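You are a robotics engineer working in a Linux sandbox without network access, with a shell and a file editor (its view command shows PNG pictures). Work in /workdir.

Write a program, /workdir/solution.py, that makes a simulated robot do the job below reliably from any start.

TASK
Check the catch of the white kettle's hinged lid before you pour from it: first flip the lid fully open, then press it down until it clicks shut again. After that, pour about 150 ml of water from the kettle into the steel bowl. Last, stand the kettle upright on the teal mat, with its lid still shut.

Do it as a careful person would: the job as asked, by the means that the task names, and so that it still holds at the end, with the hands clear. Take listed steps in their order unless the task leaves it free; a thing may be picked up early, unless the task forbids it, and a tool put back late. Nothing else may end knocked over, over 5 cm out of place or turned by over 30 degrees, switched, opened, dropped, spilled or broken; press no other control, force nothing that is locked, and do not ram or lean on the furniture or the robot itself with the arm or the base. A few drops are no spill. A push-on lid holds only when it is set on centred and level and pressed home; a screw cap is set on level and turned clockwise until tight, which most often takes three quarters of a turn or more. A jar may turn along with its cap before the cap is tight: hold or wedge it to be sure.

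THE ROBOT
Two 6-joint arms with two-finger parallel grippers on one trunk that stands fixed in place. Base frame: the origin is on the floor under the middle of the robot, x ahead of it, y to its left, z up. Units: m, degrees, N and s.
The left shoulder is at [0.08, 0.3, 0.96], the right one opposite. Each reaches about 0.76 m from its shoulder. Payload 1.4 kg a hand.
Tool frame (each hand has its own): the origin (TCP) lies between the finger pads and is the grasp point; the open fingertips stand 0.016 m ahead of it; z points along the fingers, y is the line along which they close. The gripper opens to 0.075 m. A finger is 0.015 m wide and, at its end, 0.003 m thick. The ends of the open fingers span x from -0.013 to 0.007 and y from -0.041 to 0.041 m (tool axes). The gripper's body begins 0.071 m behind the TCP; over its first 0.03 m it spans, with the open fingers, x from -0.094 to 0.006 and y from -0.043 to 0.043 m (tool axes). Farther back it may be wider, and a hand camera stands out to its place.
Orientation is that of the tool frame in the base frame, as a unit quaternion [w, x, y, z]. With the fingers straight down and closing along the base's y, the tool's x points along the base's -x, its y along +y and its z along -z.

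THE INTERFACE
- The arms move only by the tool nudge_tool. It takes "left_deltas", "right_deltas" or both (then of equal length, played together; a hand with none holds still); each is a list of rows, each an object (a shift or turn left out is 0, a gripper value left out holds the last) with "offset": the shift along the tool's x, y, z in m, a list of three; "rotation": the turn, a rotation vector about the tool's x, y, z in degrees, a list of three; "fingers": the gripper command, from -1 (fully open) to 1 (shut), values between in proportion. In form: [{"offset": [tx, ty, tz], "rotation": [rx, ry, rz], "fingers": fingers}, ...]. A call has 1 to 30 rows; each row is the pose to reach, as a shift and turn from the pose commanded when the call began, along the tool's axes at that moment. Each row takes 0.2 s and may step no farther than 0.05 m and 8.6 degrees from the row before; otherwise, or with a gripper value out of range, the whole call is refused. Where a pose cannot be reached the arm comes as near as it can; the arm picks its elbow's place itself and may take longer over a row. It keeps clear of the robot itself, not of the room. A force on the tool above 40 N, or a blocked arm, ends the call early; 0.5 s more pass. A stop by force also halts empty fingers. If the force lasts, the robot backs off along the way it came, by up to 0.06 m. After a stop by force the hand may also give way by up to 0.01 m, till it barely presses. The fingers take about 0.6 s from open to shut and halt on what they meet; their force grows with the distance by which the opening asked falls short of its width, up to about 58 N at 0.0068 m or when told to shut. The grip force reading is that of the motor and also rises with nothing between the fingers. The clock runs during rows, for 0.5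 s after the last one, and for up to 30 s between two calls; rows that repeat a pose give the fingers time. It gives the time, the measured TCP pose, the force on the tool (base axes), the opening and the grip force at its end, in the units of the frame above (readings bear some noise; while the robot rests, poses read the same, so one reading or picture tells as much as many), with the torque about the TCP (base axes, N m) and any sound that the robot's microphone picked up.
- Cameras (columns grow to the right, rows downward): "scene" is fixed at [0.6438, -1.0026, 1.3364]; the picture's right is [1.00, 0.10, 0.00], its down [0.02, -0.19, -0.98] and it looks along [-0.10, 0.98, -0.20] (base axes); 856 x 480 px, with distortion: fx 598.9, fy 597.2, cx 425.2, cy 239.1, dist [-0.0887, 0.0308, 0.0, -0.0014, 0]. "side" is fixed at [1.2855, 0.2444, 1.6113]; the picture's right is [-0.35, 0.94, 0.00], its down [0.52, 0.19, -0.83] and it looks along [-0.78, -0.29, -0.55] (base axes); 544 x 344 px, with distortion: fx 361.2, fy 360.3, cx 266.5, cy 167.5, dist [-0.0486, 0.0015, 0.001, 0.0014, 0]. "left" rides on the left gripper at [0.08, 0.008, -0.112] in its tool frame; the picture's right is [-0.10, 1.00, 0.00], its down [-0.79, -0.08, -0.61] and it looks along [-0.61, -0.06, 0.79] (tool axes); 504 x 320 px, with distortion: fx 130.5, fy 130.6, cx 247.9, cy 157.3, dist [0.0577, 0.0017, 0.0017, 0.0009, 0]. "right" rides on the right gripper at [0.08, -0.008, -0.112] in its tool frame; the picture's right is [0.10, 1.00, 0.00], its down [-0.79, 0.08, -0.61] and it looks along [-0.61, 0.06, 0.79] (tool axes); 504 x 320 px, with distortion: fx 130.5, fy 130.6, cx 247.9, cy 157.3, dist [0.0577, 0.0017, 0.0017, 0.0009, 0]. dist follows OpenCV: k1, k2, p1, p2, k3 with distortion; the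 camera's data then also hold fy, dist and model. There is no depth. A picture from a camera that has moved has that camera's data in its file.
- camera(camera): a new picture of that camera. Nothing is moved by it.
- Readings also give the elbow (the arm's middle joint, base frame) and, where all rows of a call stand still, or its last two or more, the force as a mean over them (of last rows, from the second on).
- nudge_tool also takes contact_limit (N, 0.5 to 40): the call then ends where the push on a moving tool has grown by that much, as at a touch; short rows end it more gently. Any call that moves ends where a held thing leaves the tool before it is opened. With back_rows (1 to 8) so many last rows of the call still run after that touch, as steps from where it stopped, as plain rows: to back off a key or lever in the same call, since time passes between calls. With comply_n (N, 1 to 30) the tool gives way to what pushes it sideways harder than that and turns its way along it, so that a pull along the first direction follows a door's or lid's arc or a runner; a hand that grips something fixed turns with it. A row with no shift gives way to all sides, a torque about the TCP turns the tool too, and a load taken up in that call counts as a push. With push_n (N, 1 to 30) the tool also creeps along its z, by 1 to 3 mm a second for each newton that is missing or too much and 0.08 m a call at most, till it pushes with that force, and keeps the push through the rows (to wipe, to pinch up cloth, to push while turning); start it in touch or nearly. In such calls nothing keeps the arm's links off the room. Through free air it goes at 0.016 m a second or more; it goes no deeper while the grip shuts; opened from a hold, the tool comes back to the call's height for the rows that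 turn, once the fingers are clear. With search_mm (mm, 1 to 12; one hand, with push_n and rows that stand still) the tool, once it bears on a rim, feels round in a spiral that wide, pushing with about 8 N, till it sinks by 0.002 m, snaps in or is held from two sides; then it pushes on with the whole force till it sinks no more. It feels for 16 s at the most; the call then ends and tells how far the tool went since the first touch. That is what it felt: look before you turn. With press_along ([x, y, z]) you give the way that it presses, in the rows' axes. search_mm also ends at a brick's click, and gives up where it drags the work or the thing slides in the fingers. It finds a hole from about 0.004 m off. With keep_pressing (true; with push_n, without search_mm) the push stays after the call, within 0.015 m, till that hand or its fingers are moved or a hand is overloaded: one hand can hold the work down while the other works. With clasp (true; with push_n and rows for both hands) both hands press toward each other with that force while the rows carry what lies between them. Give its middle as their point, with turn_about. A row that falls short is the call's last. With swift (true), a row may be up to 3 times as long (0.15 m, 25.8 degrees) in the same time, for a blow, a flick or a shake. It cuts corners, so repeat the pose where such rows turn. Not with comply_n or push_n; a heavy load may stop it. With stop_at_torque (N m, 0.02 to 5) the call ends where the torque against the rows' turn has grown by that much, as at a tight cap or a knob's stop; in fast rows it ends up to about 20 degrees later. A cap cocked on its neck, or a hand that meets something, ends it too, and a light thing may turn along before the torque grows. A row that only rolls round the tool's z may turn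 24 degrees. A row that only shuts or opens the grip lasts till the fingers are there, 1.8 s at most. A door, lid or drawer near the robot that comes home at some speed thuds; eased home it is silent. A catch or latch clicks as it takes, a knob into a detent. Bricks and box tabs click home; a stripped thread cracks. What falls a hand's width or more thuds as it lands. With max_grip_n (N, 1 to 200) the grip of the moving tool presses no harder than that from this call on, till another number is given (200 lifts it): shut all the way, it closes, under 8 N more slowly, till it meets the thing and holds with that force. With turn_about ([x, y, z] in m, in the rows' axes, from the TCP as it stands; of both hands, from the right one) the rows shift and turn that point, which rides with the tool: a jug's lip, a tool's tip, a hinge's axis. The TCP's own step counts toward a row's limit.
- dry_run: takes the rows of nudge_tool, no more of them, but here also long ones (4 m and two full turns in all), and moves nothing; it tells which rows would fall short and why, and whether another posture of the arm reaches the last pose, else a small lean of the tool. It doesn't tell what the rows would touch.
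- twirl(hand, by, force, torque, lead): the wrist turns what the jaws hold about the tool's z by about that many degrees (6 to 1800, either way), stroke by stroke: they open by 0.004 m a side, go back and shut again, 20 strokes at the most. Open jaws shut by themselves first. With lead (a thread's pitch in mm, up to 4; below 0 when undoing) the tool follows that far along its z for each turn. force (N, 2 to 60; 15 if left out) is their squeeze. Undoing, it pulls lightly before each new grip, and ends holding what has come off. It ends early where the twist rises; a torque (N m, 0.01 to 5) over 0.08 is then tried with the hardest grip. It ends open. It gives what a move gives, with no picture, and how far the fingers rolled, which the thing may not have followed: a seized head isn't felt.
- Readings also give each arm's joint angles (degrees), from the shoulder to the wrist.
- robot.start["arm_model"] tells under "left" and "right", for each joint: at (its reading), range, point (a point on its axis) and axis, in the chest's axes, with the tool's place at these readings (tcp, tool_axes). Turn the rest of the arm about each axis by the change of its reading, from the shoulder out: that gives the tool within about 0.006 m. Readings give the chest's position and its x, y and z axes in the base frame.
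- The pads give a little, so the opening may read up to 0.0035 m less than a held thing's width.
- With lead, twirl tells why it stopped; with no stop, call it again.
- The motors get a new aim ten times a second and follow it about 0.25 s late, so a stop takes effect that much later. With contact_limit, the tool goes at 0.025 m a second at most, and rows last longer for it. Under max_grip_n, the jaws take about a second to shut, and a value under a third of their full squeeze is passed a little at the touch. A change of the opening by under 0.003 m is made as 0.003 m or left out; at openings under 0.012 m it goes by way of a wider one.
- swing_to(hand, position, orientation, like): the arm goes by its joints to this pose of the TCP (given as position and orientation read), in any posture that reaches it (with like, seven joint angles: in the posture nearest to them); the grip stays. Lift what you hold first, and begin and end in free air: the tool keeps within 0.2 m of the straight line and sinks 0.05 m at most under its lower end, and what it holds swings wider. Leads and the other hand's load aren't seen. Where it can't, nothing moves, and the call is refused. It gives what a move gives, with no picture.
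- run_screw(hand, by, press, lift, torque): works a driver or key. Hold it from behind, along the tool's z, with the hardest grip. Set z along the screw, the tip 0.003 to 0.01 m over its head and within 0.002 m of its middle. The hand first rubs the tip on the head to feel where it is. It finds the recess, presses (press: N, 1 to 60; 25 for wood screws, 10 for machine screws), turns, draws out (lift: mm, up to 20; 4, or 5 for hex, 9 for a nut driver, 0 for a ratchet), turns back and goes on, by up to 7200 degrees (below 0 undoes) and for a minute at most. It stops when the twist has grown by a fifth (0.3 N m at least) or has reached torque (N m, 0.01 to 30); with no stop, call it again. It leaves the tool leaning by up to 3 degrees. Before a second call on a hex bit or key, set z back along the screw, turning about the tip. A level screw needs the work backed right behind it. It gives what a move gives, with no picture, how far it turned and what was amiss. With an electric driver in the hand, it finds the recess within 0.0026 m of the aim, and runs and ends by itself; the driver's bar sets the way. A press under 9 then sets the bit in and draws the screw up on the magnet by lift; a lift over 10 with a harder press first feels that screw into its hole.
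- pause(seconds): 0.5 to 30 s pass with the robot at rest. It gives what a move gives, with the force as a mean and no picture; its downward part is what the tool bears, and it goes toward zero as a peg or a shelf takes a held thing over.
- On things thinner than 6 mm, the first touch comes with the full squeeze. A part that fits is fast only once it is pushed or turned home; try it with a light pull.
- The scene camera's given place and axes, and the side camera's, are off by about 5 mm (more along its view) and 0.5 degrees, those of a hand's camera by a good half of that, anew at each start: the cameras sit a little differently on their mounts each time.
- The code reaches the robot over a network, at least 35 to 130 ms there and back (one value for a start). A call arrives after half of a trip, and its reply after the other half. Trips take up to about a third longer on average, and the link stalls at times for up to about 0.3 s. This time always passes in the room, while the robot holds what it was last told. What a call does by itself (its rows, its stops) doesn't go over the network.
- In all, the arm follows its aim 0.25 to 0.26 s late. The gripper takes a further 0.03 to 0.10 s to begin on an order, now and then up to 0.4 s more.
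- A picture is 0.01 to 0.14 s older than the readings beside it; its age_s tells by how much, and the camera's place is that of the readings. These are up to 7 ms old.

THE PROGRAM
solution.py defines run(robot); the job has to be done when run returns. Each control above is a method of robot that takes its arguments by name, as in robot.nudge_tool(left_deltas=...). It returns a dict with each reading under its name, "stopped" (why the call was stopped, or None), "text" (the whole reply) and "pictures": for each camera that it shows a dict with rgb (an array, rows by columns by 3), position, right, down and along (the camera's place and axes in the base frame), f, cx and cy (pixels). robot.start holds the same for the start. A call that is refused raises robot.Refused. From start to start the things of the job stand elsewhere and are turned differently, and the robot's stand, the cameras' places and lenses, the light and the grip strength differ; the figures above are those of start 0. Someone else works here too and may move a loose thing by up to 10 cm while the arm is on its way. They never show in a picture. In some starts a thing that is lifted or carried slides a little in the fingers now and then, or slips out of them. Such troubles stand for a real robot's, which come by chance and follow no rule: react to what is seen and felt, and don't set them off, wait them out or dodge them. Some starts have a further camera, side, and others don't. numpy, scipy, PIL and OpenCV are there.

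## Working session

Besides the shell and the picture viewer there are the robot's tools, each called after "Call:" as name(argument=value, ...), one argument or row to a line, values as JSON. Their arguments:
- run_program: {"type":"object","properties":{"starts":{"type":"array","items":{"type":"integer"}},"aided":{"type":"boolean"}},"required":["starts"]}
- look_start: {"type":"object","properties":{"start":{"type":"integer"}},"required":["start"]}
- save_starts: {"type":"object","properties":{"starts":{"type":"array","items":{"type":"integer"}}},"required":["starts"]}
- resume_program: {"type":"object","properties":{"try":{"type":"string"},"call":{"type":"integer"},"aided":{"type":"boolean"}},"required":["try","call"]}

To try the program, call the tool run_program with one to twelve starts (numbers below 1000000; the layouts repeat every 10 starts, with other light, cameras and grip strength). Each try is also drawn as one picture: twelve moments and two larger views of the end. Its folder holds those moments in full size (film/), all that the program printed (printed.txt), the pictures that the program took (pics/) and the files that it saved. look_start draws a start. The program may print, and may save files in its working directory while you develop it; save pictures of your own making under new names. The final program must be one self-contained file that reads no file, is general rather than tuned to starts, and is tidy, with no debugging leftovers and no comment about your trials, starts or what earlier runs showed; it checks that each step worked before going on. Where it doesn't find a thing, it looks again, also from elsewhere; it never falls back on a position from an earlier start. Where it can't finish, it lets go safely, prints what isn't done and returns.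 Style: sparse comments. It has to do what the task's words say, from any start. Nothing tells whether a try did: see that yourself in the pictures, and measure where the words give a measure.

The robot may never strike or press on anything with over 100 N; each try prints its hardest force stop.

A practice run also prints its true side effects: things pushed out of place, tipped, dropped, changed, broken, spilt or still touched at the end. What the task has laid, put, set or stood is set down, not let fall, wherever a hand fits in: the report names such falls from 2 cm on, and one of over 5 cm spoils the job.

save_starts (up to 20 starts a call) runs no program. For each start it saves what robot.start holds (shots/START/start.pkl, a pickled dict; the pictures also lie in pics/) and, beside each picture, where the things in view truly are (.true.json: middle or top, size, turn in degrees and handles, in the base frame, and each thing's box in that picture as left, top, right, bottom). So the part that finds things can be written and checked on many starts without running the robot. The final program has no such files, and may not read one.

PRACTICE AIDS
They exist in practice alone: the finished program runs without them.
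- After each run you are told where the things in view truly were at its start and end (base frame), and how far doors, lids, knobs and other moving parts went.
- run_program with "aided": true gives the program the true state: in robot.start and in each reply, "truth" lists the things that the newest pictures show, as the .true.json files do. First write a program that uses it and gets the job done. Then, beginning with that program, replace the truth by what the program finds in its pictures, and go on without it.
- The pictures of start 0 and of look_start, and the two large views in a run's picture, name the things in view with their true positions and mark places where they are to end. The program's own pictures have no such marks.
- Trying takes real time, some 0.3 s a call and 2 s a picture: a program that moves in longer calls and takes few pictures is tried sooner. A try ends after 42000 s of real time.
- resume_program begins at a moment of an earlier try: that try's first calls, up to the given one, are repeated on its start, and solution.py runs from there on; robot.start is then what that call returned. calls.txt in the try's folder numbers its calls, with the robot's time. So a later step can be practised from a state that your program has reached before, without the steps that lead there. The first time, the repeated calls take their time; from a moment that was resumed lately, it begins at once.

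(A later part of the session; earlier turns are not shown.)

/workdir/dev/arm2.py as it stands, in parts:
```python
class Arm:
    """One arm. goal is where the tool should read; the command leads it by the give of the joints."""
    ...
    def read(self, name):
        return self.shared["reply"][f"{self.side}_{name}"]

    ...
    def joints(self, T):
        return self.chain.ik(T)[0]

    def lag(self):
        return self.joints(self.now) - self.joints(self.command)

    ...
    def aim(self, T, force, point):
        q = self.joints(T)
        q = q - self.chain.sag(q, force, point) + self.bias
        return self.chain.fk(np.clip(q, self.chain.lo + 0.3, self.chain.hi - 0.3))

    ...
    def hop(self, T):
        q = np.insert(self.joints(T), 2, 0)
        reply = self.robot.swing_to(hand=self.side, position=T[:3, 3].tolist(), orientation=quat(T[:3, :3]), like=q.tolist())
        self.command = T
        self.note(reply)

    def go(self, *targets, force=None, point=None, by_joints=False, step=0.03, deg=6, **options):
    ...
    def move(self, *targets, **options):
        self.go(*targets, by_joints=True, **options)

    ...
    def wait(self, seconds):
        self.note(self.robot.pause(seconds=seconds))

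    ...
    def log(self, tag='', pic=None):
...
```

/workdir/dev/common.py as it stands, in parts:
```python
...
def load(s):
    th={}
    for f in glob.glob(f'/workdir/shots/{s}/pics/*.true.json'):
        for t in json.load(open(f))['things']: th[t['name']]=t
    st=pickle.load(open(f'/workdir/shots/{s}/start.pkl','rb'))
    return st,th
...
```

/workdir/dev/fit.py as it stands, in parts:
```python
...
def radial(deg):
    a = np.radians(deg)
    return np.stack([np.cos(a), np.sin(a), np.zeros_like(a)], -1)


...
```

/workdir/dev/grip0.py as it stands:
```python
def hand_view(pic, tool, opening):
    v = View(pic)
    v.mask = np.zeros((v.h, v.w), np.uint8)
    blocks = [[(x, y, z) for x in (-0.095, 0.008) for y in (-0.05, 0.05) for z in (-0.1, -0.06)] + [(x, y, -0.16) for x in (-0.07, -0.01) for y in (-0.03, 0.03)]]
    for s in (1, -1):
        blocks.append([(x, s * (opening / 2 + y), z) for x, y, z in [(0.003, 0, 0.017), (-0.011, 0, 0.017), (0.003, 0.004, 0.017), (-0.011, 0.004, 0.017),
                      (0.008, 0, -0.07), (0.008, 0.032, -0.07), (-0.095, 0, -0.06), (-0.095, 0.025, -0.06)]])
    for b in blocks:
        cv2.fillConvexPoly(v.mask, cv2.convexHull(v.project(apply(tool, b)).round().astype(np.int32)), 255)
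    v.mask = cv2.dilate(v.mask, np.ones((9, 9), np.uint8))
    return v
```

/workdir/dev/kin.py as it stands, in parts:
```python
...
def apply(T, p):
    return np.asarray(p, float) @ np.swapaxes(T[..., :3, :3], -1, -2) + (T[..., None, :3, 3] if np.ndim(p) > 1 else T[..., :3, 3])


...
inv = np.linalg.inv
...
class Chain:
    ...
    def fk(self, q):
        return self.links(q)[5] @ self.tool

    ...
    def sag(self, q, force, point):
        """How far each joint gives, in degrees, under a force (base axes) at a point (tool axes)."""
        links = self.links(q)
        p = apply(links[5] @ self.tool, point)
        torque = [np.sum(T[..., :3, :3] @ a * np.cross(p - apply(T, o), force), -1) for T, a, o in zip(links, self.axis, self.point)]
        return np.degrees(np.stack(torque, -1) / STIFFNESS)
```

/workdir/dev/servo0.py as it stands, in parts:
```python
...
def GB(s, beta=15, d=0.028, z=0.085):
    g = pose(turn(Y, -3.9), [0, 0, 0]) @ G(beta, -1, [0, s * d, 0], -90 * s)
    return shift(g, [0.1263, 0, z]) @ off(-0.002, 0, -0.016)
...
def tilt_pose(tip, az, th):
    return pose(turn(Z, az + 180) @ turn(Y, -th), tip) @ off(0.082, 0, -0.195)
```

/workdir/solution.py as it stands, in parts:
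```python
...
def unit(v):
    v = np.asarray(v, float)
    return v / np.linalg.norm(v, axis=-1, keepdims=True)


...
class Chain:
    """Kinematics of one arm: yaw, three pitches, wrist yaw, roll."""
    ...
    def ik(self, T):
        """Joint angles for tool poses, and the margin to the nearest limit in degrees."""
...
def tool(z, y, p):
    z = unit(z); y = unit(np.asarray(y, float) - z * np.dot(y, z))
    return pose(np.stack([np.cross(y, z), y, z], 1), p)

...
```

```bash
cd /workdir/dev; cat fit.py kmodel.py e14.py e15.py
```

```text
import cv2


def sample(image, uv):
    uv = np.asarray(uv, np.float32)
    flat = uv.reshape(-1, 2)
    pad = np.zeros((-len(flat) % 1024, 2), np.float32)
    grid = np.concatenate([flat, pad]).reshape(-1, 1024, 2)
    out = cv2.remap(image, grid, None, cv2.INTER_LINEAR, borderMode=cv2.BORDER_REPLICATE)
    return out.reshape((-1,) + image.shape[2:])[:len(flat)].reshape(uv.shape[:-1] + image.shape[2:])


def edges(points, outward, polarity):
    """Outline samples as rows: point, direction across the edge, +1 if brighter that way, 0 if unknown."""
    points = np.asarray(points, float).reshape(-1, 3)
    outward = np.broadcast_to(outward, points.shape)
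    return np.column_stack([points, unit(outward), np.full(len(points), polarity)])


def radial(deg):
    a = np.radians(deg)
    return np.stack([np.cos(a), np.sin(a), np.zeros_like(a)], -1)


def limb(profile, eye, polarity, centre=(0, 0, 0)):
    """Silhouette of a body of revolution about z, from its (radius, height) profile."""
    r, z = np.asarray(profile, float).T
    eye = eye - centre
    nr, nz = unit(np.column_stack([np.gradient(z), -np.gradient(r)])).T
    cos = (nr * r + nz * (z - eye[2])) / (nr * np.hypot(eye[0], eye[1]) + 1e-9)
    ok = np.abs(cos) < 1
    out = []
    for s in (1, -1):
        e = radial(np.degrees(np.arctan2(eye[1], eye[0]) + s * np.arccos(cos[ok])))
        out.append(edges(e * r[ok, None] + np.outer(z[ok], Z) + centre, e * nr[ok, None] + np.outer(nz[ok], Z), polarity))
    return np.concatenate(out)


def tube(line, radius, eye, polarity):
    t = unit(np.gradient(line, axis=0))
    v = eye - line
    across = v - t * np.sum(v * t, 1, keepdims=True)
    d = np.linalg.norm(across, axis=1, keepdims=True)
    ok = d[:, 0] > 0.45 * np.linalg.norm(v, axis=1)
    n0, k = unit(np.cross(t, v)), np.minimum(radius / d, 0.9)
    sides = [s * np.sqrt(1 - k * k) * n0 + k * across / d for s in (1, -1)]
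    return np.concatenate([edges((line + radius * n)[ok], n[ok], polarity) for n in sides])


def moved(T, E):
    return np.column_stack([apply(T, E[:, :3]), E[:, 3:6] @ T[:3, :3].T, E[:, 6]])


def match(view, T, E, reach):
    """Looks across each outline sample for the picture's edge: pixel, normal, offset, strength."""
    P, D = apply(T, E[:, :3]), E[:, 3:6] @ T[:3, :3].T
    uv = view.project(P)
    n = unit(view.project(P + 1e-4 * D) - uv + 1e-12)
    s = np.arange(-reach - 1.5, reach + 1.51, 0.5)
    along = n[:, ::-1] * [1, -1]
    grid = uv[:, None, None] + s[:, None, None] * n[:, None, None] + np.array([-1, 0, 1])[:, None] * along[:, None, None]
    line = sample(view.gray, grid).mean(2)
    g = line[:, 4:] - line[:, :-4]
    g = np.where(E[:, 6:] == 0, np.abs(g), g * E[:, 6:])
    s = s[2:-2]
    peak = (g[:, 1:-1] >= g[:, 2:]) & (g[:, 1:-1] > g[:, :-2])
    k = np.argmax(np.where(peak, np.minimum(g[:, 1:-1], 0.2) * np.exp(-0.7 * (s[1:-1] / reach) ** 2), -1), 1) + 1
    i = np.arange(len(k))
    a, b, c = g[i, k - 1], g[i, k], g[i, k + 1]
    offset = s[k] + 0.25 * np.clip((a - c) / (a - 2 * b + c - 1e-9), -1, 1)
    strength = np.clip((b - 0.015) / 0.07, 0, 1) * peak[i, k - 1]
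    return uv, n, offset, strength


def seen(view, T, E):
    P = apply(inv(view.T) @ T, E[:, :3])
    uv = view.pixels(P)
    ok = (P[:, 2] > 0.02) & np.all((uv > 3) & (uv < [view.w - 4, view.h - 4]), 1)
    if view.mask is not None:
        ok &= sample(view.mask, uv) == 0
    return E[ok]


def fit(views, outline, T0, sigma, reaches=(8, 6, 4, 3, 2, 2), start=None, centre=(0, 0, 0)):
    """Refines a thing's pose against edges. sigma: prior spread of shift (m) and turn (deg) in its own axes.
    Returns the pose, the share of the outline that is confirmed, and the number of samples in view."""
    sigma = np.array(sigma, float) * [1, 1, 1, np.pi / 180, np.pi / 180, np.pi / 180] + 1e-7
    C = pose(np.eye(3), centre)
    at = lambda x: T0 @ C @ pose(Rot.from_rotvec(x[3:]).as_matrix(), x[:3]) @ inv(C)
    x = np.zeros(6)
    if start is not None:
        D = inv(T0 @ C) @ start @ C
        x = np.concatenate([D[:3, 3], Rot.from_matrix(D[:3, :3]).as_rotvec()])
    for reach in reaches:
        T = at(x)
        J, r, w = [], [], []
        for view in views:
            E = seen(view, T, outline(apply(inv(T), view.T[:3, 3])))
            if len(E):
                uv, n, offset, strength = match(view, T, E, reach)
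                J.append(np.stack([np.sum((view.project(apply(at(x + d), E[:, :3])) - uv) * n, 1) / 1e-5 for d in np.eye(6) * 1e-5], 1))
                r.append(offset)
                w.append(strength)
        if not J:
            return T, 0.0, 0
        J, r, w = np.concatenate(J), np.concatenate(r), np.concatenate(w)
        dx = np.zeros(6)
        for scale in np.array([0.8, 0.5, 0.3, 0.3]) * reach:
            W = 0.3 * w / (1 + ((r - J @ dx) / scale) ** 2) ** 2
            dx = np.linalg.solve((J.T * W) @ J + np.diag(sigma ** -2.0), (J.T * W) @ r - x / sigma ** 2)
        x = x + dx
    return at(x), float(np.mean(w * np.exp(-0.5 * ((r - J @ dx) / 0.7) ** 2))), len(r)
PAR = {'r0': 0.0776, 'r1': 0.0703, 'r2': 0.0606, 'zf': 0.0134, 'rf': 0.0792, 'zr': 0.193, 'rr': 0.0583, 'rl': 0.0579, 'zl': 0.2, 'dome': 0.0104, 'hr': 0.0108, 'h0z': 0.1764, 'h1x': 0.12, 'h1z': 0.18, 'h2x': 0.1288, 'h2z': 0.0489, 'h3z': 0.034, 'c1': 0.031, 'c2': 0.028, 'kx': -0.016, 'kr': 0.0117, 'kz': 0.2194, 'kh': 0.0049, 'tip': 0.082, 'tipz': 0.195, 'g0': -113.1, 'g1': -92.5, 'gz0': 0.035, 'gz1': 0.148}

def handle_line(p):
    A, B, C, D = [np.array([x, 0, z]) for x, z in [(0.063, p['h0z']), (p['h1x'], p['h1z']), (p['h2x'], p['h2z']), (0.076, p['h3z'])]]
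    def corner(A, B, C, c):
        t = np.linspace(0, 1, 6)[:, None]
        a, b = B + c * unit(A - B), B + c * unit(C - B)
        return (1 - t) ** 2 * a + 2 * t * (1 - t) * B + t * t * b
    u, v = corner(A, B, C, p['c1']), corner(B, C, D, p['c2'])
    return np.concatenate([np.linspace(A, u[0], 6)[1:-1], u, np.linspace(u[-1], v[0], 14)[1:-1], v, np.linspace(v[-1], D, 5)[1:-1]])

def body_r(p, z):
    t = (z - 0.02) / 0.16
    return p['r0'] * (1 - t) * (1 - 2 * t) + 4 * p['r1'] * t * (1 - t) + p['r2'] * t * (2 * t - 1)

def hidden(p, P, eye, line):
    Q = P[:, None] + unit(eye - P)[:, None] * np.r_[0.006:0.2:0.006][:, None]
    r, z = np.hypot(Q[..., 0], Q[..., 1]), Q[..., 2]
    body = (z > 0.001) & (z < 0.197 + 0.012 * (1 - (r / 0.058) ** 2)) & (r < np.interp(z, [0.02, 0.1, 0.18], [p['r0'], p['r1'], p['r2']]) - 0.0015)
    d = unit(eye - P)
    v = line[None] - P[:, None]
    t = np.sum(v * d[:, None], 2)
    bar = (t > 0.012) & (np.sum(v * v, 2) - t * t < 0.0115 ** 2)
    return body.any(1) | bar.any(1)

def kettle_all(p, eye):
    line = handle_line(p)
    a = np.arange(0, 360, 6.)
    e = radial(a)
    z = np.linspace(0.025, 0.165, 18)
    parts = [limb(np.column_stack([body_r(p, z), z]), eye, 0)]
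    def ring(r, z, pol, sel=slice(None), up=False):
        P = e * r + z * Z
        t = np.cross(Z, e); n = unit(np.cross(t, eye - P))
        n *= np.sign(np.sum(n * (Z if up else (e - Z)), 1, keepdims=True) + 1e-9)
        return edges(P[sel], n[sel], pol)
    parts.append(ring(p['rf'], 0, 1))
    parts.append(ring(p['r0'], p['zf'], 1, up=True))
    parts.append(ring(p['rr'], p['zr'], -1, np.abs(a - 180) > 35, up=True))
    parts.append(tube(line, p['hr'], eye, 1))
    t = np.radians(np.linspace(-80, 85, 12))
    parts.append(limb(np.column_stack([p['kr'] * np.cos(t) ** 0.6, p['kz'] + p['kh'] * np.sin(t)]), eye, 1, np.array([p['kx'], 0, 0])))
    r = np.linspace(1, 0.1, 30)
    parts.append(limb(np.column_stack([p['rl'] * r, p['zl'] + p['dome'] * (1 - r * r)]), eye, 1))
    P = e * p['rl'] + p['zl'] * Z
    n = unit(np.cross(np.cross(Z, e), eye - P)); n *= np.sign(np.sum(n * (e + Z), 1, keepdims=True))
    far = (np.sum((eye - P) * e, 1) < 0) & (np.abs(a - 180) > 45) & (np.sum((eye - P) * (0.42 * e + Z), 1) > 0)
    parts.append(edges(P[far], n[far], 1))
    z = np.linspace(p['gz0'] + 0.005, p['gz1'] - 0.005, 10)
    for g, s in ((p['g0'], -1), (p['g1'], 1)):
        E = edges(radial(g + 0 * z) * (body_r(p, z)[:, None] + 0.0005) + np.outer(z, Z), s * np.cross(Z, radial(g)), 1)
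        parts.append(E if unit(eye - E[5, :3]) @ radial(g) > 0.35 else E[:0])
    ids = np.concatenate([np.full(len(x), i) for i, x in enumerate(parts)])
    return np.concatenate(parts), ids, line

def kettle_outline(eye, p=PAR):
    E, ids, line = kettle_all(p, eye)
    return E[~hidden(p, E[:, :3], eye, line)]
def PP(B,az,t,u=0.08):
    h=min(u/np.tan(np.radians(max(t,1)))+0.04,0.195*np.cos(np.radians(t))+0.045)
    return tilt_pose(np.r_[B[:2]-(0.13-u)*radial(az)[:2],1.025+h],az,t)
def com(t): return np.array([np.interp(t,[0,70],[0.012,-0.012]),0,np.interp(t,[0,70],[0.06,0.08])])
def weigh(R, c):
    q = R.joints(R.command); e = np.array([0, 0, 0, 1., 0, 0]); out = []
    for s in (-1, 1):
        R.hop(R.chain.fk(q + s * 2.5 * e)); R.hop(R.chain.fk(q)); R.wait(0.6); out.append(R.lag())
    per = R.chain.sag(R.joints(R.now), -Z, c)
    m = np.mean(out, 0)
    print('      weigh', np.round(m / per, 2)[1:4], 'lag4', round(m[3], 3), 'fric', round((out[1][3] - out[0][3]) / 2, 2), 'per', round(per[3], 3), 'q', R.q())
    return m[3] / per[3]
def run(robot):
    B = np.array([0.546, -0.155, 0.962]); sh = dict(reply=robot.start)
    R = Arm(robot, 'right', sh)
    g = GB(-1)
    c = lambda t: apply(inv(g), com(t))
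    R.go(R.goal, force=-9 * Z, point=c(0), step=0.02, deg=4); R.log('w9', 'scene')
    R.go(shift(R.goal, [0, 0, 0.04]), force=-10 * Z, step=0.015, deg=3); R.log('up', 'scene')
    W = weigh(R, c(0))
    R.go(shift(R.goal, [-0.03, -0.08, 0.06]), shift(R.goal, [-0.05, -0.15, 0.13]), force=-W * Z, step=0.025); R.log('high', 'scene')
    az = -60
    P = lambda t: PP(B, az, t) @ g
    R.move(P(0), step=0.025, deg=5); R.log('over', 'scene')
    weigh(R, c(0))
    for t in (15, 30, 40, 45):
        R.go(P(t), point=c(t), step=0.025, deg=5); R.log(f't={t}')
    R.log('', 'scene')
    W = weigh(R, c(45))
    R.go(P(45), force=-W * Z); R.log('45', 'scene')
    weigh(R, c(45)); weigh(R, c(45))
def PP(B,az,t,u=0.08):
    h=min(u/np.tan(np.radians(max(t,1)))+0.04,0.195*np.cos(np.radians(t))+0.045)
    return tilt_pose(np.r_[B[:2]-(0.13-u)*radial(az)[:2],1.025+h],az,t)
def com(t): return np.array([np.interp(t,[0,70],[0.012,-0.012]),0,np.interp(t,[0,70],[0.06,0.08])])
def weigh(R, c, steps=(3, 1.5, 0.7, 0)):
    q = R.joints(R.command); e = np.array([0, 0, 0, 1., 0, 0]); out = []; W = []
    for s in (1, -1):
        for a in steps: R.hop(R.chain.fk(q + s * a * e))
        R.wait(0.5); out.append(R.lag()); W.append(R.lag()[3] / R.chain.sag(R.joints(R.now), -Z, c)[3])
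    m = np.mean(out, 0)
    print('      weigh', np.round(np.mean(W), 3), np.round(W, 3), 'lag', np.round(m, 2), 'fric', round((out[1][3] - out[0][3]) / 2, 2))
    return np.mean(W)
def run(robot):
    B = np.array([0.546, -0.155, 0.962]); sh = dict(reply=robot.start)
    R = Arm(robot, 'right', sh)
    g = GB(-1); az = -60
    c = lambda t: apply(inv(g), com(t))
    P = lambda t: PP(B, az, t) @ g
    R.goal, R.force, R.point = P(45), -10.96 * Z, c(45); R.hop(R.aim(R.goal, R.force, R.point))
    weigh(R, c(45)); weigh(R, c(45))
    last = 60
    for top in (66, 72, 75, 78, 81, 84):
        R.go(P(last), point=c(last), step=0.02, deg=4)
        for t in np.arange(last + 1, top + 0.1, 1):
            R.go(P(t), point=c(t)); R.wait(0.5)
            print(t, round(R.lag()[3] / R.chain.sag(R.joints(R.now), -Z, c(t))[3], 2), end=' | ')
        R.log(f'top {top}', 'scene')
        for i in range(3):
            R.wait(1.5); print(round(R.lag()[3] / R.chain.sag(R.joints(R.now), -Z, c(t))[3], 2), end=' | ')
        R.log(f'top {top}', 'side')
        R.go(P(45), point=c(45), step=0.02, deg=4)
        weigh(R, c(45)); robot.camera(camera='side')
        last = top - 3
```

```bash
cd /workdir/dev; cat > e16.py <<'EOF'
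def PP(B,az,t,u=0.08):
    h=min(u/np.tan(np.radians(max(t,1)))+0.04,0.195*np.cos(np.radians(t))+0.045)
    h=max(h,0.05)
    return tilt_pose(np.r_[B[:2]-(0.13-u)*radial(az)[:2],1.025+h],az,t)
def com(t): return np.array([np.interp(t,[0,70],[0.012,-0.012]),0,np.interp(t,[0,70],[0.06,0.08])])
def weigh(R, c, steps=(3, 0)):
    q = R.joints(R.command); e = np.array([0, 0, 0, 1., 0, 0]); out = []; W = []
    for s in (1, -1):
        for a in steps: R.hop(R.chain.fk(q + s * a * e))
        R.wait(0.5); out.append(R.lag()); W.append(R.lag()[3] / R.chain.sag(R.joints(R.now), -Z, c)[3])
    m = np.mean(out, 0)
    print('      weigh', np.round(np.mean(W), 3), np.round(W, 3), 'lag', np.round(m, 2), 'fric', round((out[1][3] - out[0][3]) / 2, 2))
    return np.mean(W)
def run(robot):
    B = np.array([0.546, -0.155, 0.962]); sh = dict(reply=robot.start)
    R = Arm(robot, 'right', sh); L = Arm(robot, 'left', sh)
    g = GB(-1); az = -60
    c = lambda t: apply(inv(g), com(t))
    P = lambda t: PP(B, az, t) @ g
    R.goal, R.force, R.point = P(45), -10.96 * Z, c(45); R.hop(R.aim(R.goal, R.force, R.point))
    weigh(R, c(45))
    R.go(P(75), point=c(75), step=0.02, deg=4)
    for t in np.arange(77, 98, 2):
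        R.go(P(t), point=c(t)); R.wait(1.0)
        print(t, np.round(R.lag() / R.chain.sag(R.joints(R.now), -Z, c(t)), 2)[1:4])
        R.log(f't {t}', 'scene'); 
        if t > 84: robot.camera(camera='side')
    robot.camera(camera='right')
    R.go(P(45), point=c(45), step=0.02, deg=4)
    weigh(R, c(45)); robot.camera(camera='side')
EOF
./mk.sh cam.py fit.py kmodel.py grip0.py servo0.py arm2.py e16.py
```

```text
(no output)
```

Call:
resume_program(
  try="018_start2",
  call=99,
  aided=true,
)

```text
start 2: the program ran to its end; ended at 137 s after 76 calls; force stops 0; side effects: kettle tipped; kettle is still touched; picture: runs/020_start2/film.png
truly, at the start (base frame, m): kettle lid middle [0.484, 0.241, 1.099], turned to -0.0 degrees (shut 0.0, open 82.0); kettle middle [0.456, 0.24, 0.998], turned -177.0 degrees; steel mixing bowl middle [0.546, -0.155, 0.962], turned -142.0 degrees; silicone mat middle [0.713, 0.143, 0.903], turned 102.0 degrees; silicone spatula middle [0.468, -0.481, 0.906], turned -90.0 degrees; cream jar lid middle [0.665, -0.5, 0.949], turned -80.0 degrees; cream jar middle [0.665, -0.5, 0.926], turned -80.0 degrees; cream jar lid middle [0.645, -0.625, 0.949], turned -60.0 degrees
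truly, at the end (base frame, m): kettle lid middle [0.49, -0.055, 1.232], turned to -0.0 degrees (shut 0.0, open 82.0); kettle middle [0.443, 0.018, 1.173], turned 126.0 degrees; steel mixing bowl middle [0.546, -0.155, 0.962], turned -142.0 degrees; silicone mat middle [0.713, 0.143, 0.903], turned 102.0 degrees; kettle switch middle [0.486, 0.129, 1.134], turned to -0.0 degrees (shut 0.0, open 14.0)
truly, parts that move: kettle lid turns from 0 (shut) to 82 (open) degrees: -0 at the start, -0 to -0 on the way, -0 at the end; kettle switch turns from 0 (shut) to 14 (open) degrees: -0 at the start, -0 to -0 on the way, -0 at the end
6.] [ 0.2  0.9 -0.5  0.5  0.5 -0.9] lag [ 0.18  4.53  3.04 13.60  0.69 -2.91] F [4.6, 3.1, -7.8] M [0.07, -0.05, -0.08] gap 0.0204 lid -0.0 [0.518, -0.093, 1.165] yaw 126.0 tilt 73 foot 1.03
81 [12.94  9.67 11.41]
t 81     102.4 r err [ 4.  2. -5.] [ 0.3  0.7 -0.4  0.5  0.7 -0.8] lag [ 0.26  4.39  3.13 13.47  0.86 -3.15] F [4.6, 3.1, -6.8] M [0.0, -0.06, -0.02] gap 0.0204 lid -0.0 [0.519, -0.096, 1.163] yaw 127.0 tilt 76 foot 1.034
83 [13.04  9.13 11.38]
t 83     104.8 r err [ 4.  2. -4.] [ 0.3  0.8 -0.6  0.5  0.8 -0.7] lag [ 0.27  4.41  2.95 13.34  0.93 -3.32] F [4.7, 3.2, -7.6] M [-0.01, -0.07, -0.05] gap 0.0204 lid -0.0 [0.521, -0.099, 1.161] yaw 128.0 tilt 78 foot 1.038
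85 [12.83  9.7  11.54]
t 85     107.1 r err [ 3.  2. -5.] [ 0.1  0.7 -0.4  0.6  0.3 -0.6] lag [ 0.13  4.31  3.11 13.31  0.36 -3.56] F [2.7, 1.4, -7.2] M [-0.05, -0.13, -0.07] gap 0.0202 lid -0.0 [0.522, -0.102, 1.16] yaw 129.0 tilt 80 foot 1.044
87 [12.19 11.02 11.21]
t 87     109.5 r err [ 3.  1. -5.] [ 0.2  0.5  0.0  0.3  0.5 -0.7] lag [ 0.17  4.08  3.53 12.82  0.47 -3.91] F [0.9, 2.6, -8.6] M [-0.08, -0.09, -0.04] gap 0.0202 lid -0.0 [0.523, -0.105, 1.16] yaw 132.0 tilt 82 foot 1.05
89 [11.86 11.33 11.62]
t 89     112.0 r err [ 2.  2. -7.] [ 0.3  0.3  0.1  0.7  0.7 -0.8] lag [ 0.26  3.95  3.60 13.10  0.65 -4.31] F [0.7, 1.7, -9.9] M [-0.14, -0.09, -0.04] gap 0.0202 lid -0.0 [0.523, -0.109, 1.158] yaw 132.0 tilt 84 foot 1.055
91 [11.43 11.58 11.61]
t 91     114.4 r err [ 1.  1. -5.] [ 0.1  0.2  0.2  0.6  0.3 -0.3] lag [ 0.13  3.78  3.65 12.84  0.09 -4.10] F [-0.8, 0.2, -11.1] M [-0.16, -0.12, -0.07] gap 0.0202 lid -0.0 [0.524, -0.111, 1.159] yaw 142.0 tilt 86 foot 1.063
93 [10.88 11.79 10.55]
t 93     116.8 r err [ 0.  1. -1.] [ 0.1  0.0  0.3 -0.4  0.3 -0.2] lag [ 0.12  3.59  3.71 11.63  0.00 -4.28] F [0.6, 0.5, -9.9] M [-0.2, -0.14, -0.05] gap 0.0202 lid -0.0 [0.527, -0.113, 1.163] yaw 177.0 tilt 88 foot 1.072
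95 [ 9.91 12.39 10.15]
t 95     119.3 r err [-2.  0.  2.] [ 0.2 -0.3  0.4 -0.8  0.2 -0.0] lag [ 0.16  3.25  3.88 11.05 -0.18 -4.36] F [-3.4, 0.0, -11.7] M [-0.21, -0.17, -0.06] gap 0.0202 lid 0.0 [0.528, -0.115, 1.166] yaw -143.0 tilt 90 foot 1.08
97 [ 9.53 10.84 10.57]
t 97     121.7 r err [-3.  0.  5.] [ 0.1 -0.4 -0.0 -0.3  0.0 -0.0] lag [ 0.15  3.10  3.36 11.30 -0.42 -4.64] F [-1.9, 0.5, -12.0] M [-0.26, -0.14, -0.04] gap 0.0202 lid 0.0 [0.528, -0.118, 1.168] yaw -113.0 tilt 92 foot 1.082
      weigh 9.519 [10.236  8.802] lag [-0.08  2.63  3.18 11.4  -0.29  1.62] fric -0.75
```

```bash
cd /workdir; cat runs/020_start2/printed.txt | cut -c1-220; ls runs/020_start2/pics; grep -v "swing\|pause" runs/020_start2/calls.txt | tail -5 | cut -c1-200; cat dev/mont.py
```

```text
      weigh 10.924 [11.361 10.486] lag [ 0.07  4.62  3.27 12.52 -0.47  1.94] fric -0.42
77 [13.46  9.04 11.54]
t 77     97.6 r err [ 4.  3. -6.] [ 0.3  0.9 -0.6  0.6  0.8 -0.9] lag [ 0.32  4.59  2.94 13.78  0.93 -2.65] F [4.9, 3.3, -5.8] M [0.11, -0.03, -0.02] gap 0.0204 lid -0.0 [0.516, -0.09, 1.167] yaw 125.0 tilt 71 foot 1.027
79 [13.32  9.35 11.47]
t 79     100.0 r err [ 4.  2. -6.] [ 0.2  0.9 -0.5  0.5  0.5 -0.9] lag [ 0.18  4.53  3.04 13.60  0.69 -2.91] F [4.6, 3.1, -7.8] M [0.07, -0.05, -0.08] gap 0.0204 lid -0.0 [0.518, -0.093, 1.165] yaw 126.0 tilt 73 foot 1.0
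81 [12.94  9.67 11.41]
t 81     102.4 r err [ 4.  2. -5.] [ 0.3  0.7 -0.4  0.5  0.7 -0.8] lag [ 0.26  4.39  3.13 13.47  0.86 -3.15] F [4.6, 3.1, -6.8] M [0.0, -0.06, -0.02] gap 0.0204 lid -0.0 [0.519, -0.096, 1.163] yaw 127.0 tilt 76 foot 1.03
83 [13.04  9.13 11.38]
t 83     104.8 r err [ 4.  2. -4.] [ 0.3  0.8 -0.6  0.5  0.8 -0.7] lag [ 0.27  4.41  2.95 13.34  0.93 -3.32] F [4.7, 3.2, -7.6] M [-0.01, -0.07, -0.05] gap 0.0204 lid -0.0 [0.521, -0.099, 1.161] yaw 128.0 tilt 78 foot 1.
85 [12.83  9.7  11.54]
t 85     107.1 r err [ 3.  2. -5.] [ 0.1  0.7 -0.4  0.6  0.3 -0.6] lag [ 0.13  4.31  3.11 13.31  0.36 -3.56] F [2.7, 1.4, -7.2] M [-0.05, -0.13, -0.07] gap 0.0202 lid -0.0 [0.522, -0.102, 1.16] yaw 129.0 tilt 80 foot 1.0
87 [12.19 11.02 11.21]
t 87     109.5 r err [ 3.  1. -5.] [ 0.2  0.5  0.0  0.3  0.5 -0.7] lag [ 0.17  4.08  3.53 12.82  0.47 -3.91] F [0.9, 2.6, -8.6] M [-0.08, -0.09, -0.04] gap 0.0202 lid -0.0 [0.523, -0.105, 1.16] yaw 132.0 tilt 82 foot 1.0
89 [11.86 11.33 11.62]
t 89     112.0 r err [ 2.  2. -7.] [ 0.3  0.3  0.1  0.7  0.7 -0.8] lag [ 0.26  3.95  3.60 13.10  0.65 -4.31] F [0.7, 1.7, -9.9] M [-0.14, -0.09, -0.04] gap 0.0202 lid -0.0 [0.523, -0.109, 1.158] yaw 132.0 tilt 84 foot 1.
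91 [11.43 11.58 11.61]
t 91     114.4 r err [ 1.  1. -5.] [ 0.1  0.2  0.2  0.6  0.3 -0.3] lag [ 0.13  3.78  3.65 12.84  0.09 -4.10] F [-0.8, 0.2, -11.1] M [-0.16, -0.12, -0.07] gap 0.0202 lid -0.0 [0.524, -0.111, 1.159] yaw 142.0 tilt 86 foot 
93 [10.88 11.79 10.55]
t 93     116.8 r err [ 0.  1. -1.] [ 0.1  0.0  0.3 -0.4  0.3 -0.2] lag [ 0.12  3.59  3.71 11.63  0.00 -4.28] F [0.6, 0.5, -9.9] M [-0.2, -0.14, -0.05] gap 0.0202 lid -0.0 [0.527, -0.113, 1.163] yaw 177.0 tilt 88 foot 1.0
95 [ 9.91 12.39 10.15]
t 95     119.3 r err [-2.  0.  2.] [ 0.2 -0.3  0.4 -0.8  0.2 -0.0] lag [ 0.16  3.25  3.88 11.05 -0.18 -4.36] F [-3.4, 0.0, -11.7] M [-0.21, -0.17, -0.06] gap 0.0202 lid 0.0 [0.528, -0.115, 1.166] yaw -143.0 tilt 90 foot 
97 [ 9.53 10.84 10.57]
t 97     121.7 r err [-3.  0.  5.] [ 0.1 -0.4 -0.0 -0.3  0.0 -0.0] lag [ 0.15  3.10  3.36 11.30 -0.42 -4.64] F [-1.9, 0.5, -12.0] M [-0.26, -0.14, -0.04] gap 0.0202 lid 0.0 [0.528, -0.118, 1.168] yaw -113.0 tilt 92 foot 
      weigh 9.519 [10.236  8.802] lag [-0.08  2.63  3.18 11.4  -0.29  1.62] fric -0.75
136_scene.json
136_scene.png
139_scene.json
139_scene.png
142_scene.json
142_scene.png
145_scene.json
145_scene.png
148_scene.json
148_scene.png
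149_side.json
149_side.png
152_scene.json
152_scene.png
153_side.json
153_side.png
156_scene.json
156_scene.png
157_side.json
157_side.png
160_scene.json
160_scene.png
161_side.json
161_side.png
164_scene.json
164_scene.png
165_side.json
165_side.png
168_scene.json
168_scene.png
169_side.json
169_side.png
172_scene.json
172_scene.png
173_side.json
173_side.png
174_right.json
174_right.png
196_side.json
196_side.png
150 119.4 s camera
153 121.7 s camera
154 121.8 s camera
155 121.9 s camera
175 137.2 s camera
#!/usr/bin/env python3
# mont.py out cols scale files[:x0,y0,x1,y1]...
import sys,cv2,numpy as np,os
def mont(ims,cols,out):
    h=max(i.shape[0] for i in ims);w=max(i.shape[1] for i in ims)
    ims=[cv2.copyMakeBorder(i,0,h-i.shape[0],0,w-i.shape[1],0) for i in ims]
    while len(ims)%cols: ims.append(np.zeros_like(ims[0]))
    cv2.imwrite(out,np.vstack([np.hstack(ims[i:i+cols]) for i in range(0,len(ims),cols)]))
if __name__=='__main__':
    out,cols,width=sys.argv[1],int(sys.argv[2]),int(sys.argv[3])
    ims=[]
    for f in sys.argv[4:]:
        f,*c=f.split(':');im=cv2.imread(f)
        if c:
            x0,y0,x1,y1=map(int,c[0].split(','));im=im[y0:y1,x0:x1]
        s=width/im.shape[1];im=cv2.resize(im,None,fx=s,fy=s,interpolation=cv2.INTER_CUBIC if s>1 else cv2.INTER_AREA)
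        cv2.putText(im,os.path.basename(f)[:-4],(3,14),0,0.45,(0,255,255),1);ims.append(im)
    mont(ims,cols,out)
```

View /workdir/runs/020_start2/film.png

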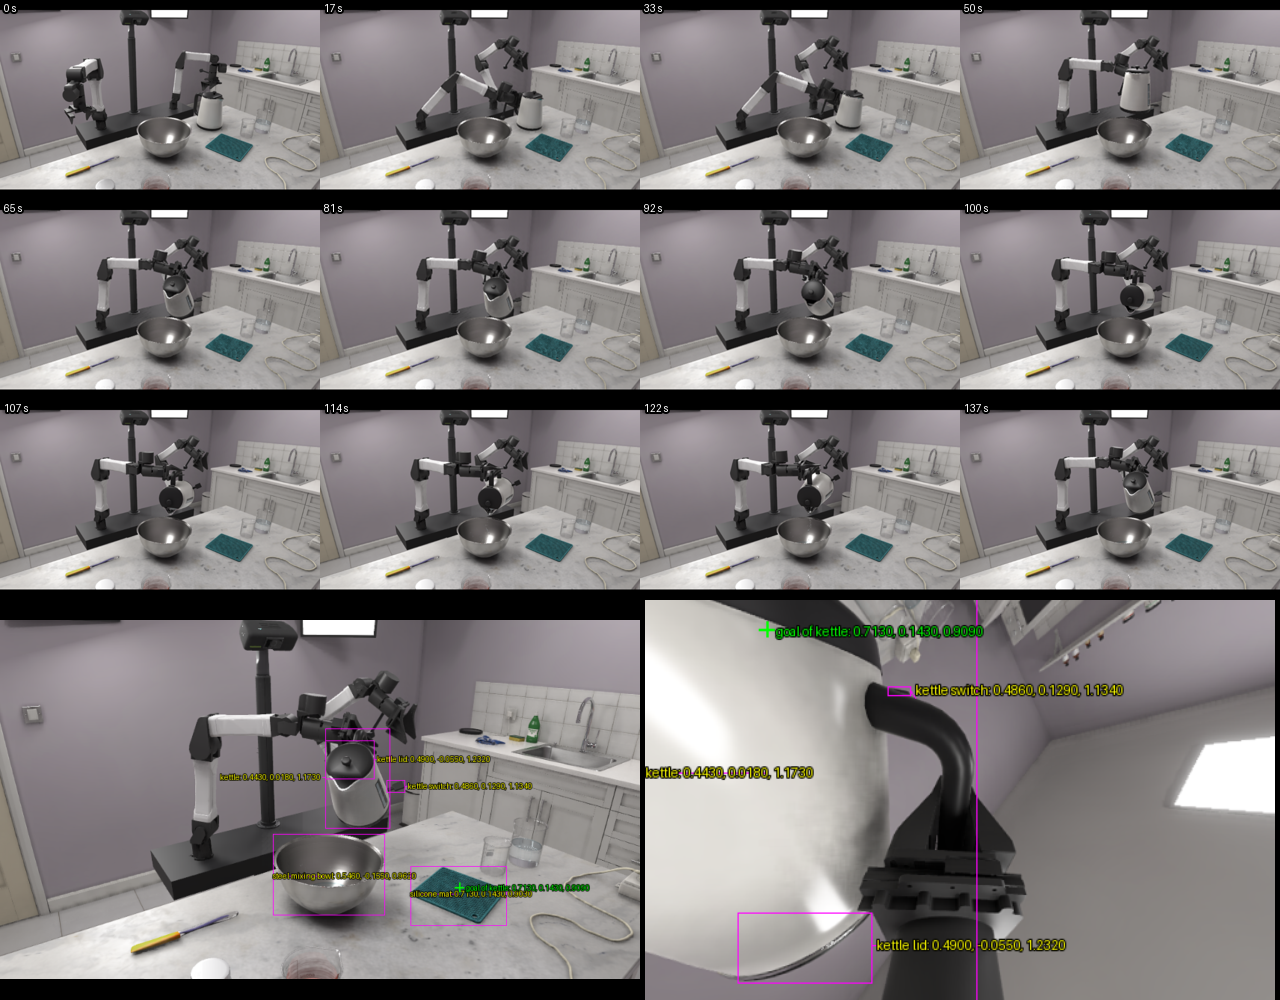

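```bash
cd /workdir/runs/020_start2/pics; python3 /workdir/dev/mont.py /tmp/m.png 4 330 145_scene.png:340,180,540,400 148_scene.png:340,180,540,400 152_scene.png:340,180,540,400 156_scene.png:340,180,540,400 160_scene.png:340,180,540,400 164_scene.png:340,180,540,400 168_scene.png:340,180,540,400 172_scene.png:340,180,540,400; python3 -c "
import cv2;print(cv2.imread('149_side.png').shape)"; python3 /workdir/dev/mont.py /tmp/m2.png 2 640 149_side.png 165_side.png 173_side.png 196_side.png
```

```text
(344, 544, 3)
```

View /tmp/m.png

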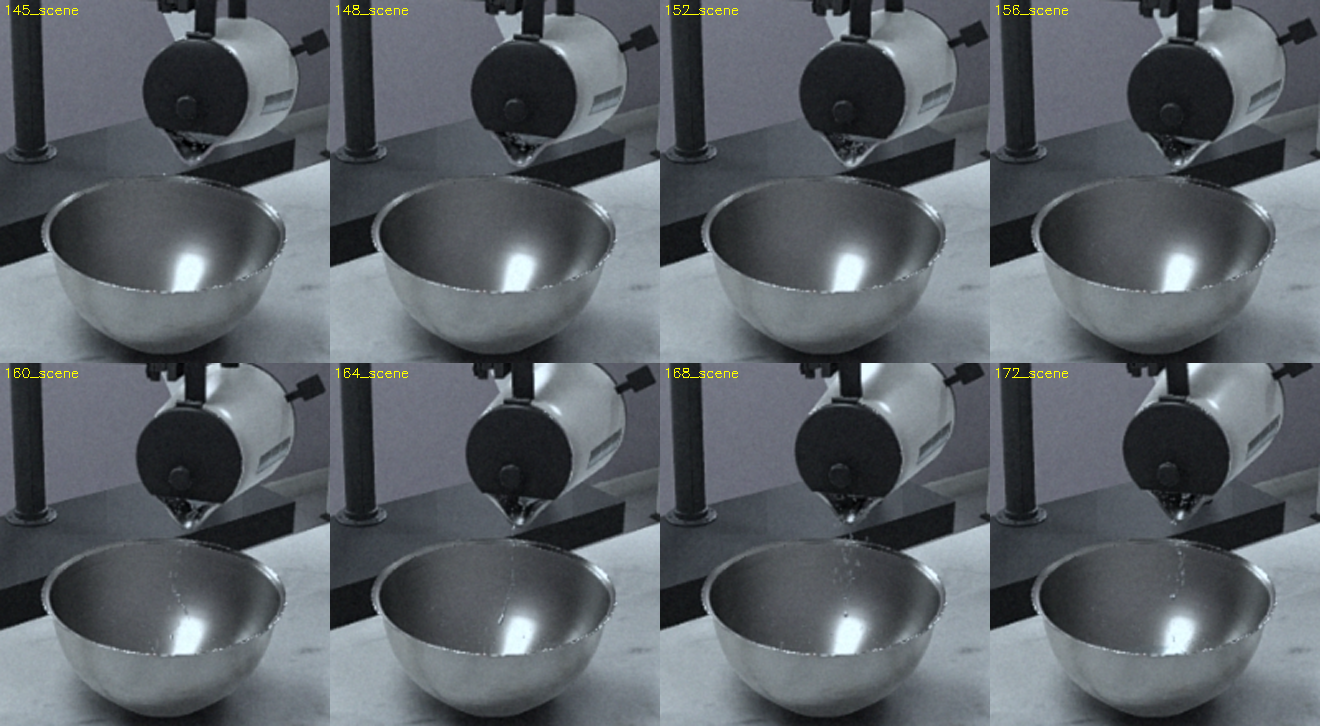

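View /tmp/m2.png

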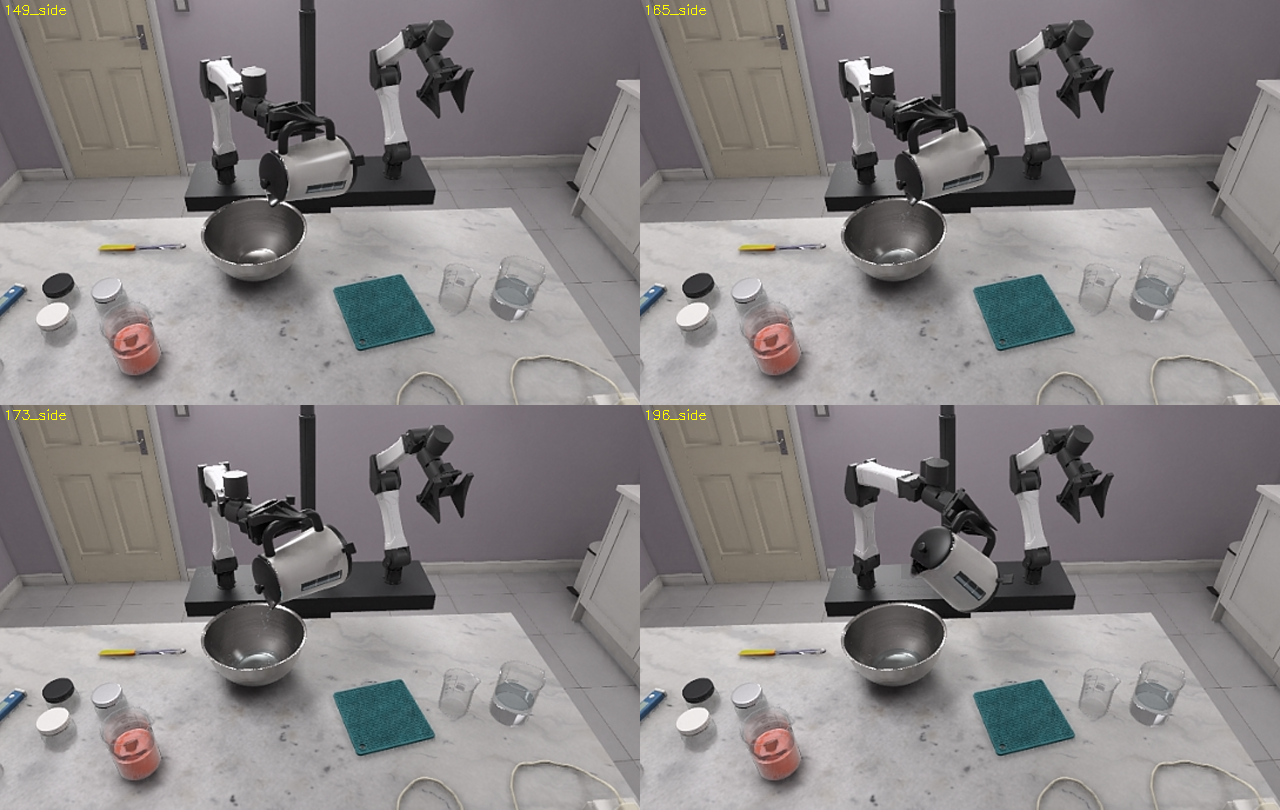

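```bash
cd /workdir/dev
cat > e17.py <<'EOF'
def PP(B,az,t,u=0.08):
    h=min(u/np.tan(np.radians(max(t,1)))+0.04,0.195*np.cos(np.radians(t))+0.045)
    h=max(h,0.05)
    return tilt_pose(np.r_[B[:2]-(0.13-u)*radial(az)[:2],1.025+h],az,t)
def com(t): return np.array([np.interp(t,[0,70],[0.012,-0.012]),0,np.interp(t,[0,70],[0.06,0.08])])
def run(robot):
    B = np.array([0.546, -0.155, 0.962]); sh = dict(reply=robot.start)
    R = Arm(robot, 'right', sh); L = Arm(robot, 'left', sh)
    g = GB(-1); az = -60
    c = lambda t: apply(inv(g), com(t))
    P = lambda t: PP(B, az, t) @ g
    R.goal, R.force, R.point = P(45), -9.5 * Z, c(45); R.hop(R.aim(R.goal, R.force, R.point))
    R.go(P(20), P(0), point=c(0), step=0.025, deg=5)
    q = R.joints(R.goal); q[0] = -50
    R.move(R.chain.fk(q), step=0.04); R.log('away', 'scene')
    d = unit((B - L.chain.base) * [1, 1, 0])
    for back, z, lean in ((0.10, 1.10, 0), (0.04, 1.08, 0), (0.0, 1.06, 8), (0.13, 1.06, 10)):
        T = tool(-Z + d * np.tan(np.radians(lean)), np.cross(Z, d), np.r_[(B - back * d)[:2], z])
        print(L.chain.ik(T))
        if L.chain.ik(T)[1] < 0: continue
        L.move(T); L.log('look', 'left')
    robot.camera(camera='side')
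EOF
./mk.sh cam.py fit.py kmodel.py grip0.py servo0.py arm2.py e17.py; cd ..; python3 - <<'EOF'
exec(open('solution.py').read())
s=pickle.load(open('shots/2/start.pkl','rb'))
c=Chain(s,'left'); print(c.lo,c.hi)
B = np.array([0.546, -0.155, 0.962]);d = unit((B - c.base) * [1, 1, 0])
for back, z, lean in ((0.10, 1.10, 0), (0.04, 1.08, 0), (0.0, 1.06, 8), (0.13, 1.06, 10),(0.1,1.1,15),(0.04,1.1,25),(0.0,1.1,30)):
    T = tool(-Z + d * np.tan(np.radians(lean)), np.cross(Z, d), np.r_[(B - back * d)[:2], z]); print(back,z,lean,c.ik(T))
EOF
```

```text
[-148.  -88.    2.  -88.    2. -118.] [173. 118. 175.  88. 178. 118.]
0.1 1.1 0 (array([ 43.0919,  57.1876,  13.7586, 109.0538,  90.    ,  -0.0071]), np.float64(-258.94128876661927))
0.04 1.08 0 (array([ 43.0927,  60.9947,  13.7586, 105.2467,  90.    ,  -0.0064]), np.float64(-326.03514207130104))
0.0 1.06 8 (array([43.0929, 62.3216, 13.7586, 95.9198, 89.9989, -0.0061]), np.float64(-322.18823210492513))
0.13 1.06 10 (array([43.091 , 56.3604, 13.7586, 99.8811, 89.9983, -0.0079]), np.float64(-139.27056601620046))
0.1 1.1 15 (array([43.0913, 53.9102, 13.7586, 97.3312, 89.9976, -0.0075]), np.float64(-181.64308399996628))
0.04 1.1 25 (array([43.0917, 55.3274, 13.7586, 85.914 , 89.9963, -0.0065]), np.float64(-197.27008528266975))
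0.0 1.1 30 (array([43.0921, 56.715 , 13.7586, 79.5264, 89.9958, -0.0058]), np.float64(-216.4938476166183))
```

```bash
cd /workdir/dev; python3 - <<'EOF'
import re
s=open('e17.py').read()
i=s.index("    d = unit((B - L.chain.base)")
s=s[:i]+'''    for q in QS:
        L.move(L.chain.fk(np.array(q, float))); L.log('look', 'left')
    robot.camera(camera='side')
QS = [[30, 30, 50, 40, 90, -100], [36, 52, 28, 40, 90, -105], [34, 60, 30, 30, 90, -110]]
'''
open('e17.py','w').write(s)
EOF
./mk.sh cam.py fit.py kmodel.py grip0.py servo0.py arm2.py e17.py; cd ..; python3 - <<'EOF'
exec(open('solution.py').read())
s=pickle.load(open('shots/2/start.pkl','rb'))
c=Chain(s,'left')
B = np.array([0.546, -0.155, 0.91])
import itertools
for q in [[30, 30, 50, 40, 90, -100], [36, 42, 36, 40, 90, -105], [34, 50, 36, 30, 90, -110],[50, 42, 36, 40, 90, 105],[36, 42, 36, 40, 90, 105],[50, 42, 36, 40, 90, -105]]:
    T=c.fk(np.array(q,float)); cam=apply(T,[0.08,0.008,-0.112]); d=(B-cam)@T[:3,:3]
    ax=np.array([[-0.10, 1.00, 0.00],[-0.79, -0.08, -0.61],[-0.61, -0.06, 0.79]])@d
    print(q,'tcp',T[:3,3],'cam',cam,'uv',ax[:2]/ax[2]*130+[248,157], c.ik(T)[1])
EOF
```

```text
[30, 30, 50, 40, 90, -100] tcp [0.5967 0.04   1.1768] cam [0.5609 0.1501 1.2516] uv [204.0505 180.8047] 18.001747283705882
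[36, 42, 36, 40, 90, -105] tcp [ 0.6038 -0.0427  1.1631] cam [0.5788 0.0684 1.2408] uv [191.6831 180.5589] 6.546159288292891
[34, 50, 36, 30, 90, -110] tcp [ 0.651  -0.0489  1.1149] cam [0.6207 0.0589 1.1953] uv [202.0717 208.9048] 6.556502670463221
[50, 42, 36, 40, 90, 105] tcp [ 0.4397 -0.2188  1.1633] cam [ 0.3193 -0.1988  1.2273] uv [321.5829 170.6563] 6.550126492779013
[36, 42, 36, 40, 90, 105] tcp [ 0.5539 -0.1116  1.1633] cam [ 0.4322 -0.1212  1.2273] uv [365.6004 108.103 ] 6.550126492779396
[50, 42, 36, 40, 90, -105] tcp [ 0.5048 -0.1641  1.1631] cam [ 0.5074 -0.0502  1.2408] uv [144.6125 130.591 ] 6.546159288292641
```

```bash
cd /workdir/dev; sed -i 's/^QS = .*/QS = [[30, 30, 50, 40, 90, -100], [44, 42, 36, 40, 90, -105], [50, 50, 36, 34, 90, -110],[52, 52, 36, 30, 90, -110]]/' e17.py; ./mk.sh cam.py fit.py kmodel.py grip0.py servo0.py arm2.py e17.py
```

```text
(no output)
```

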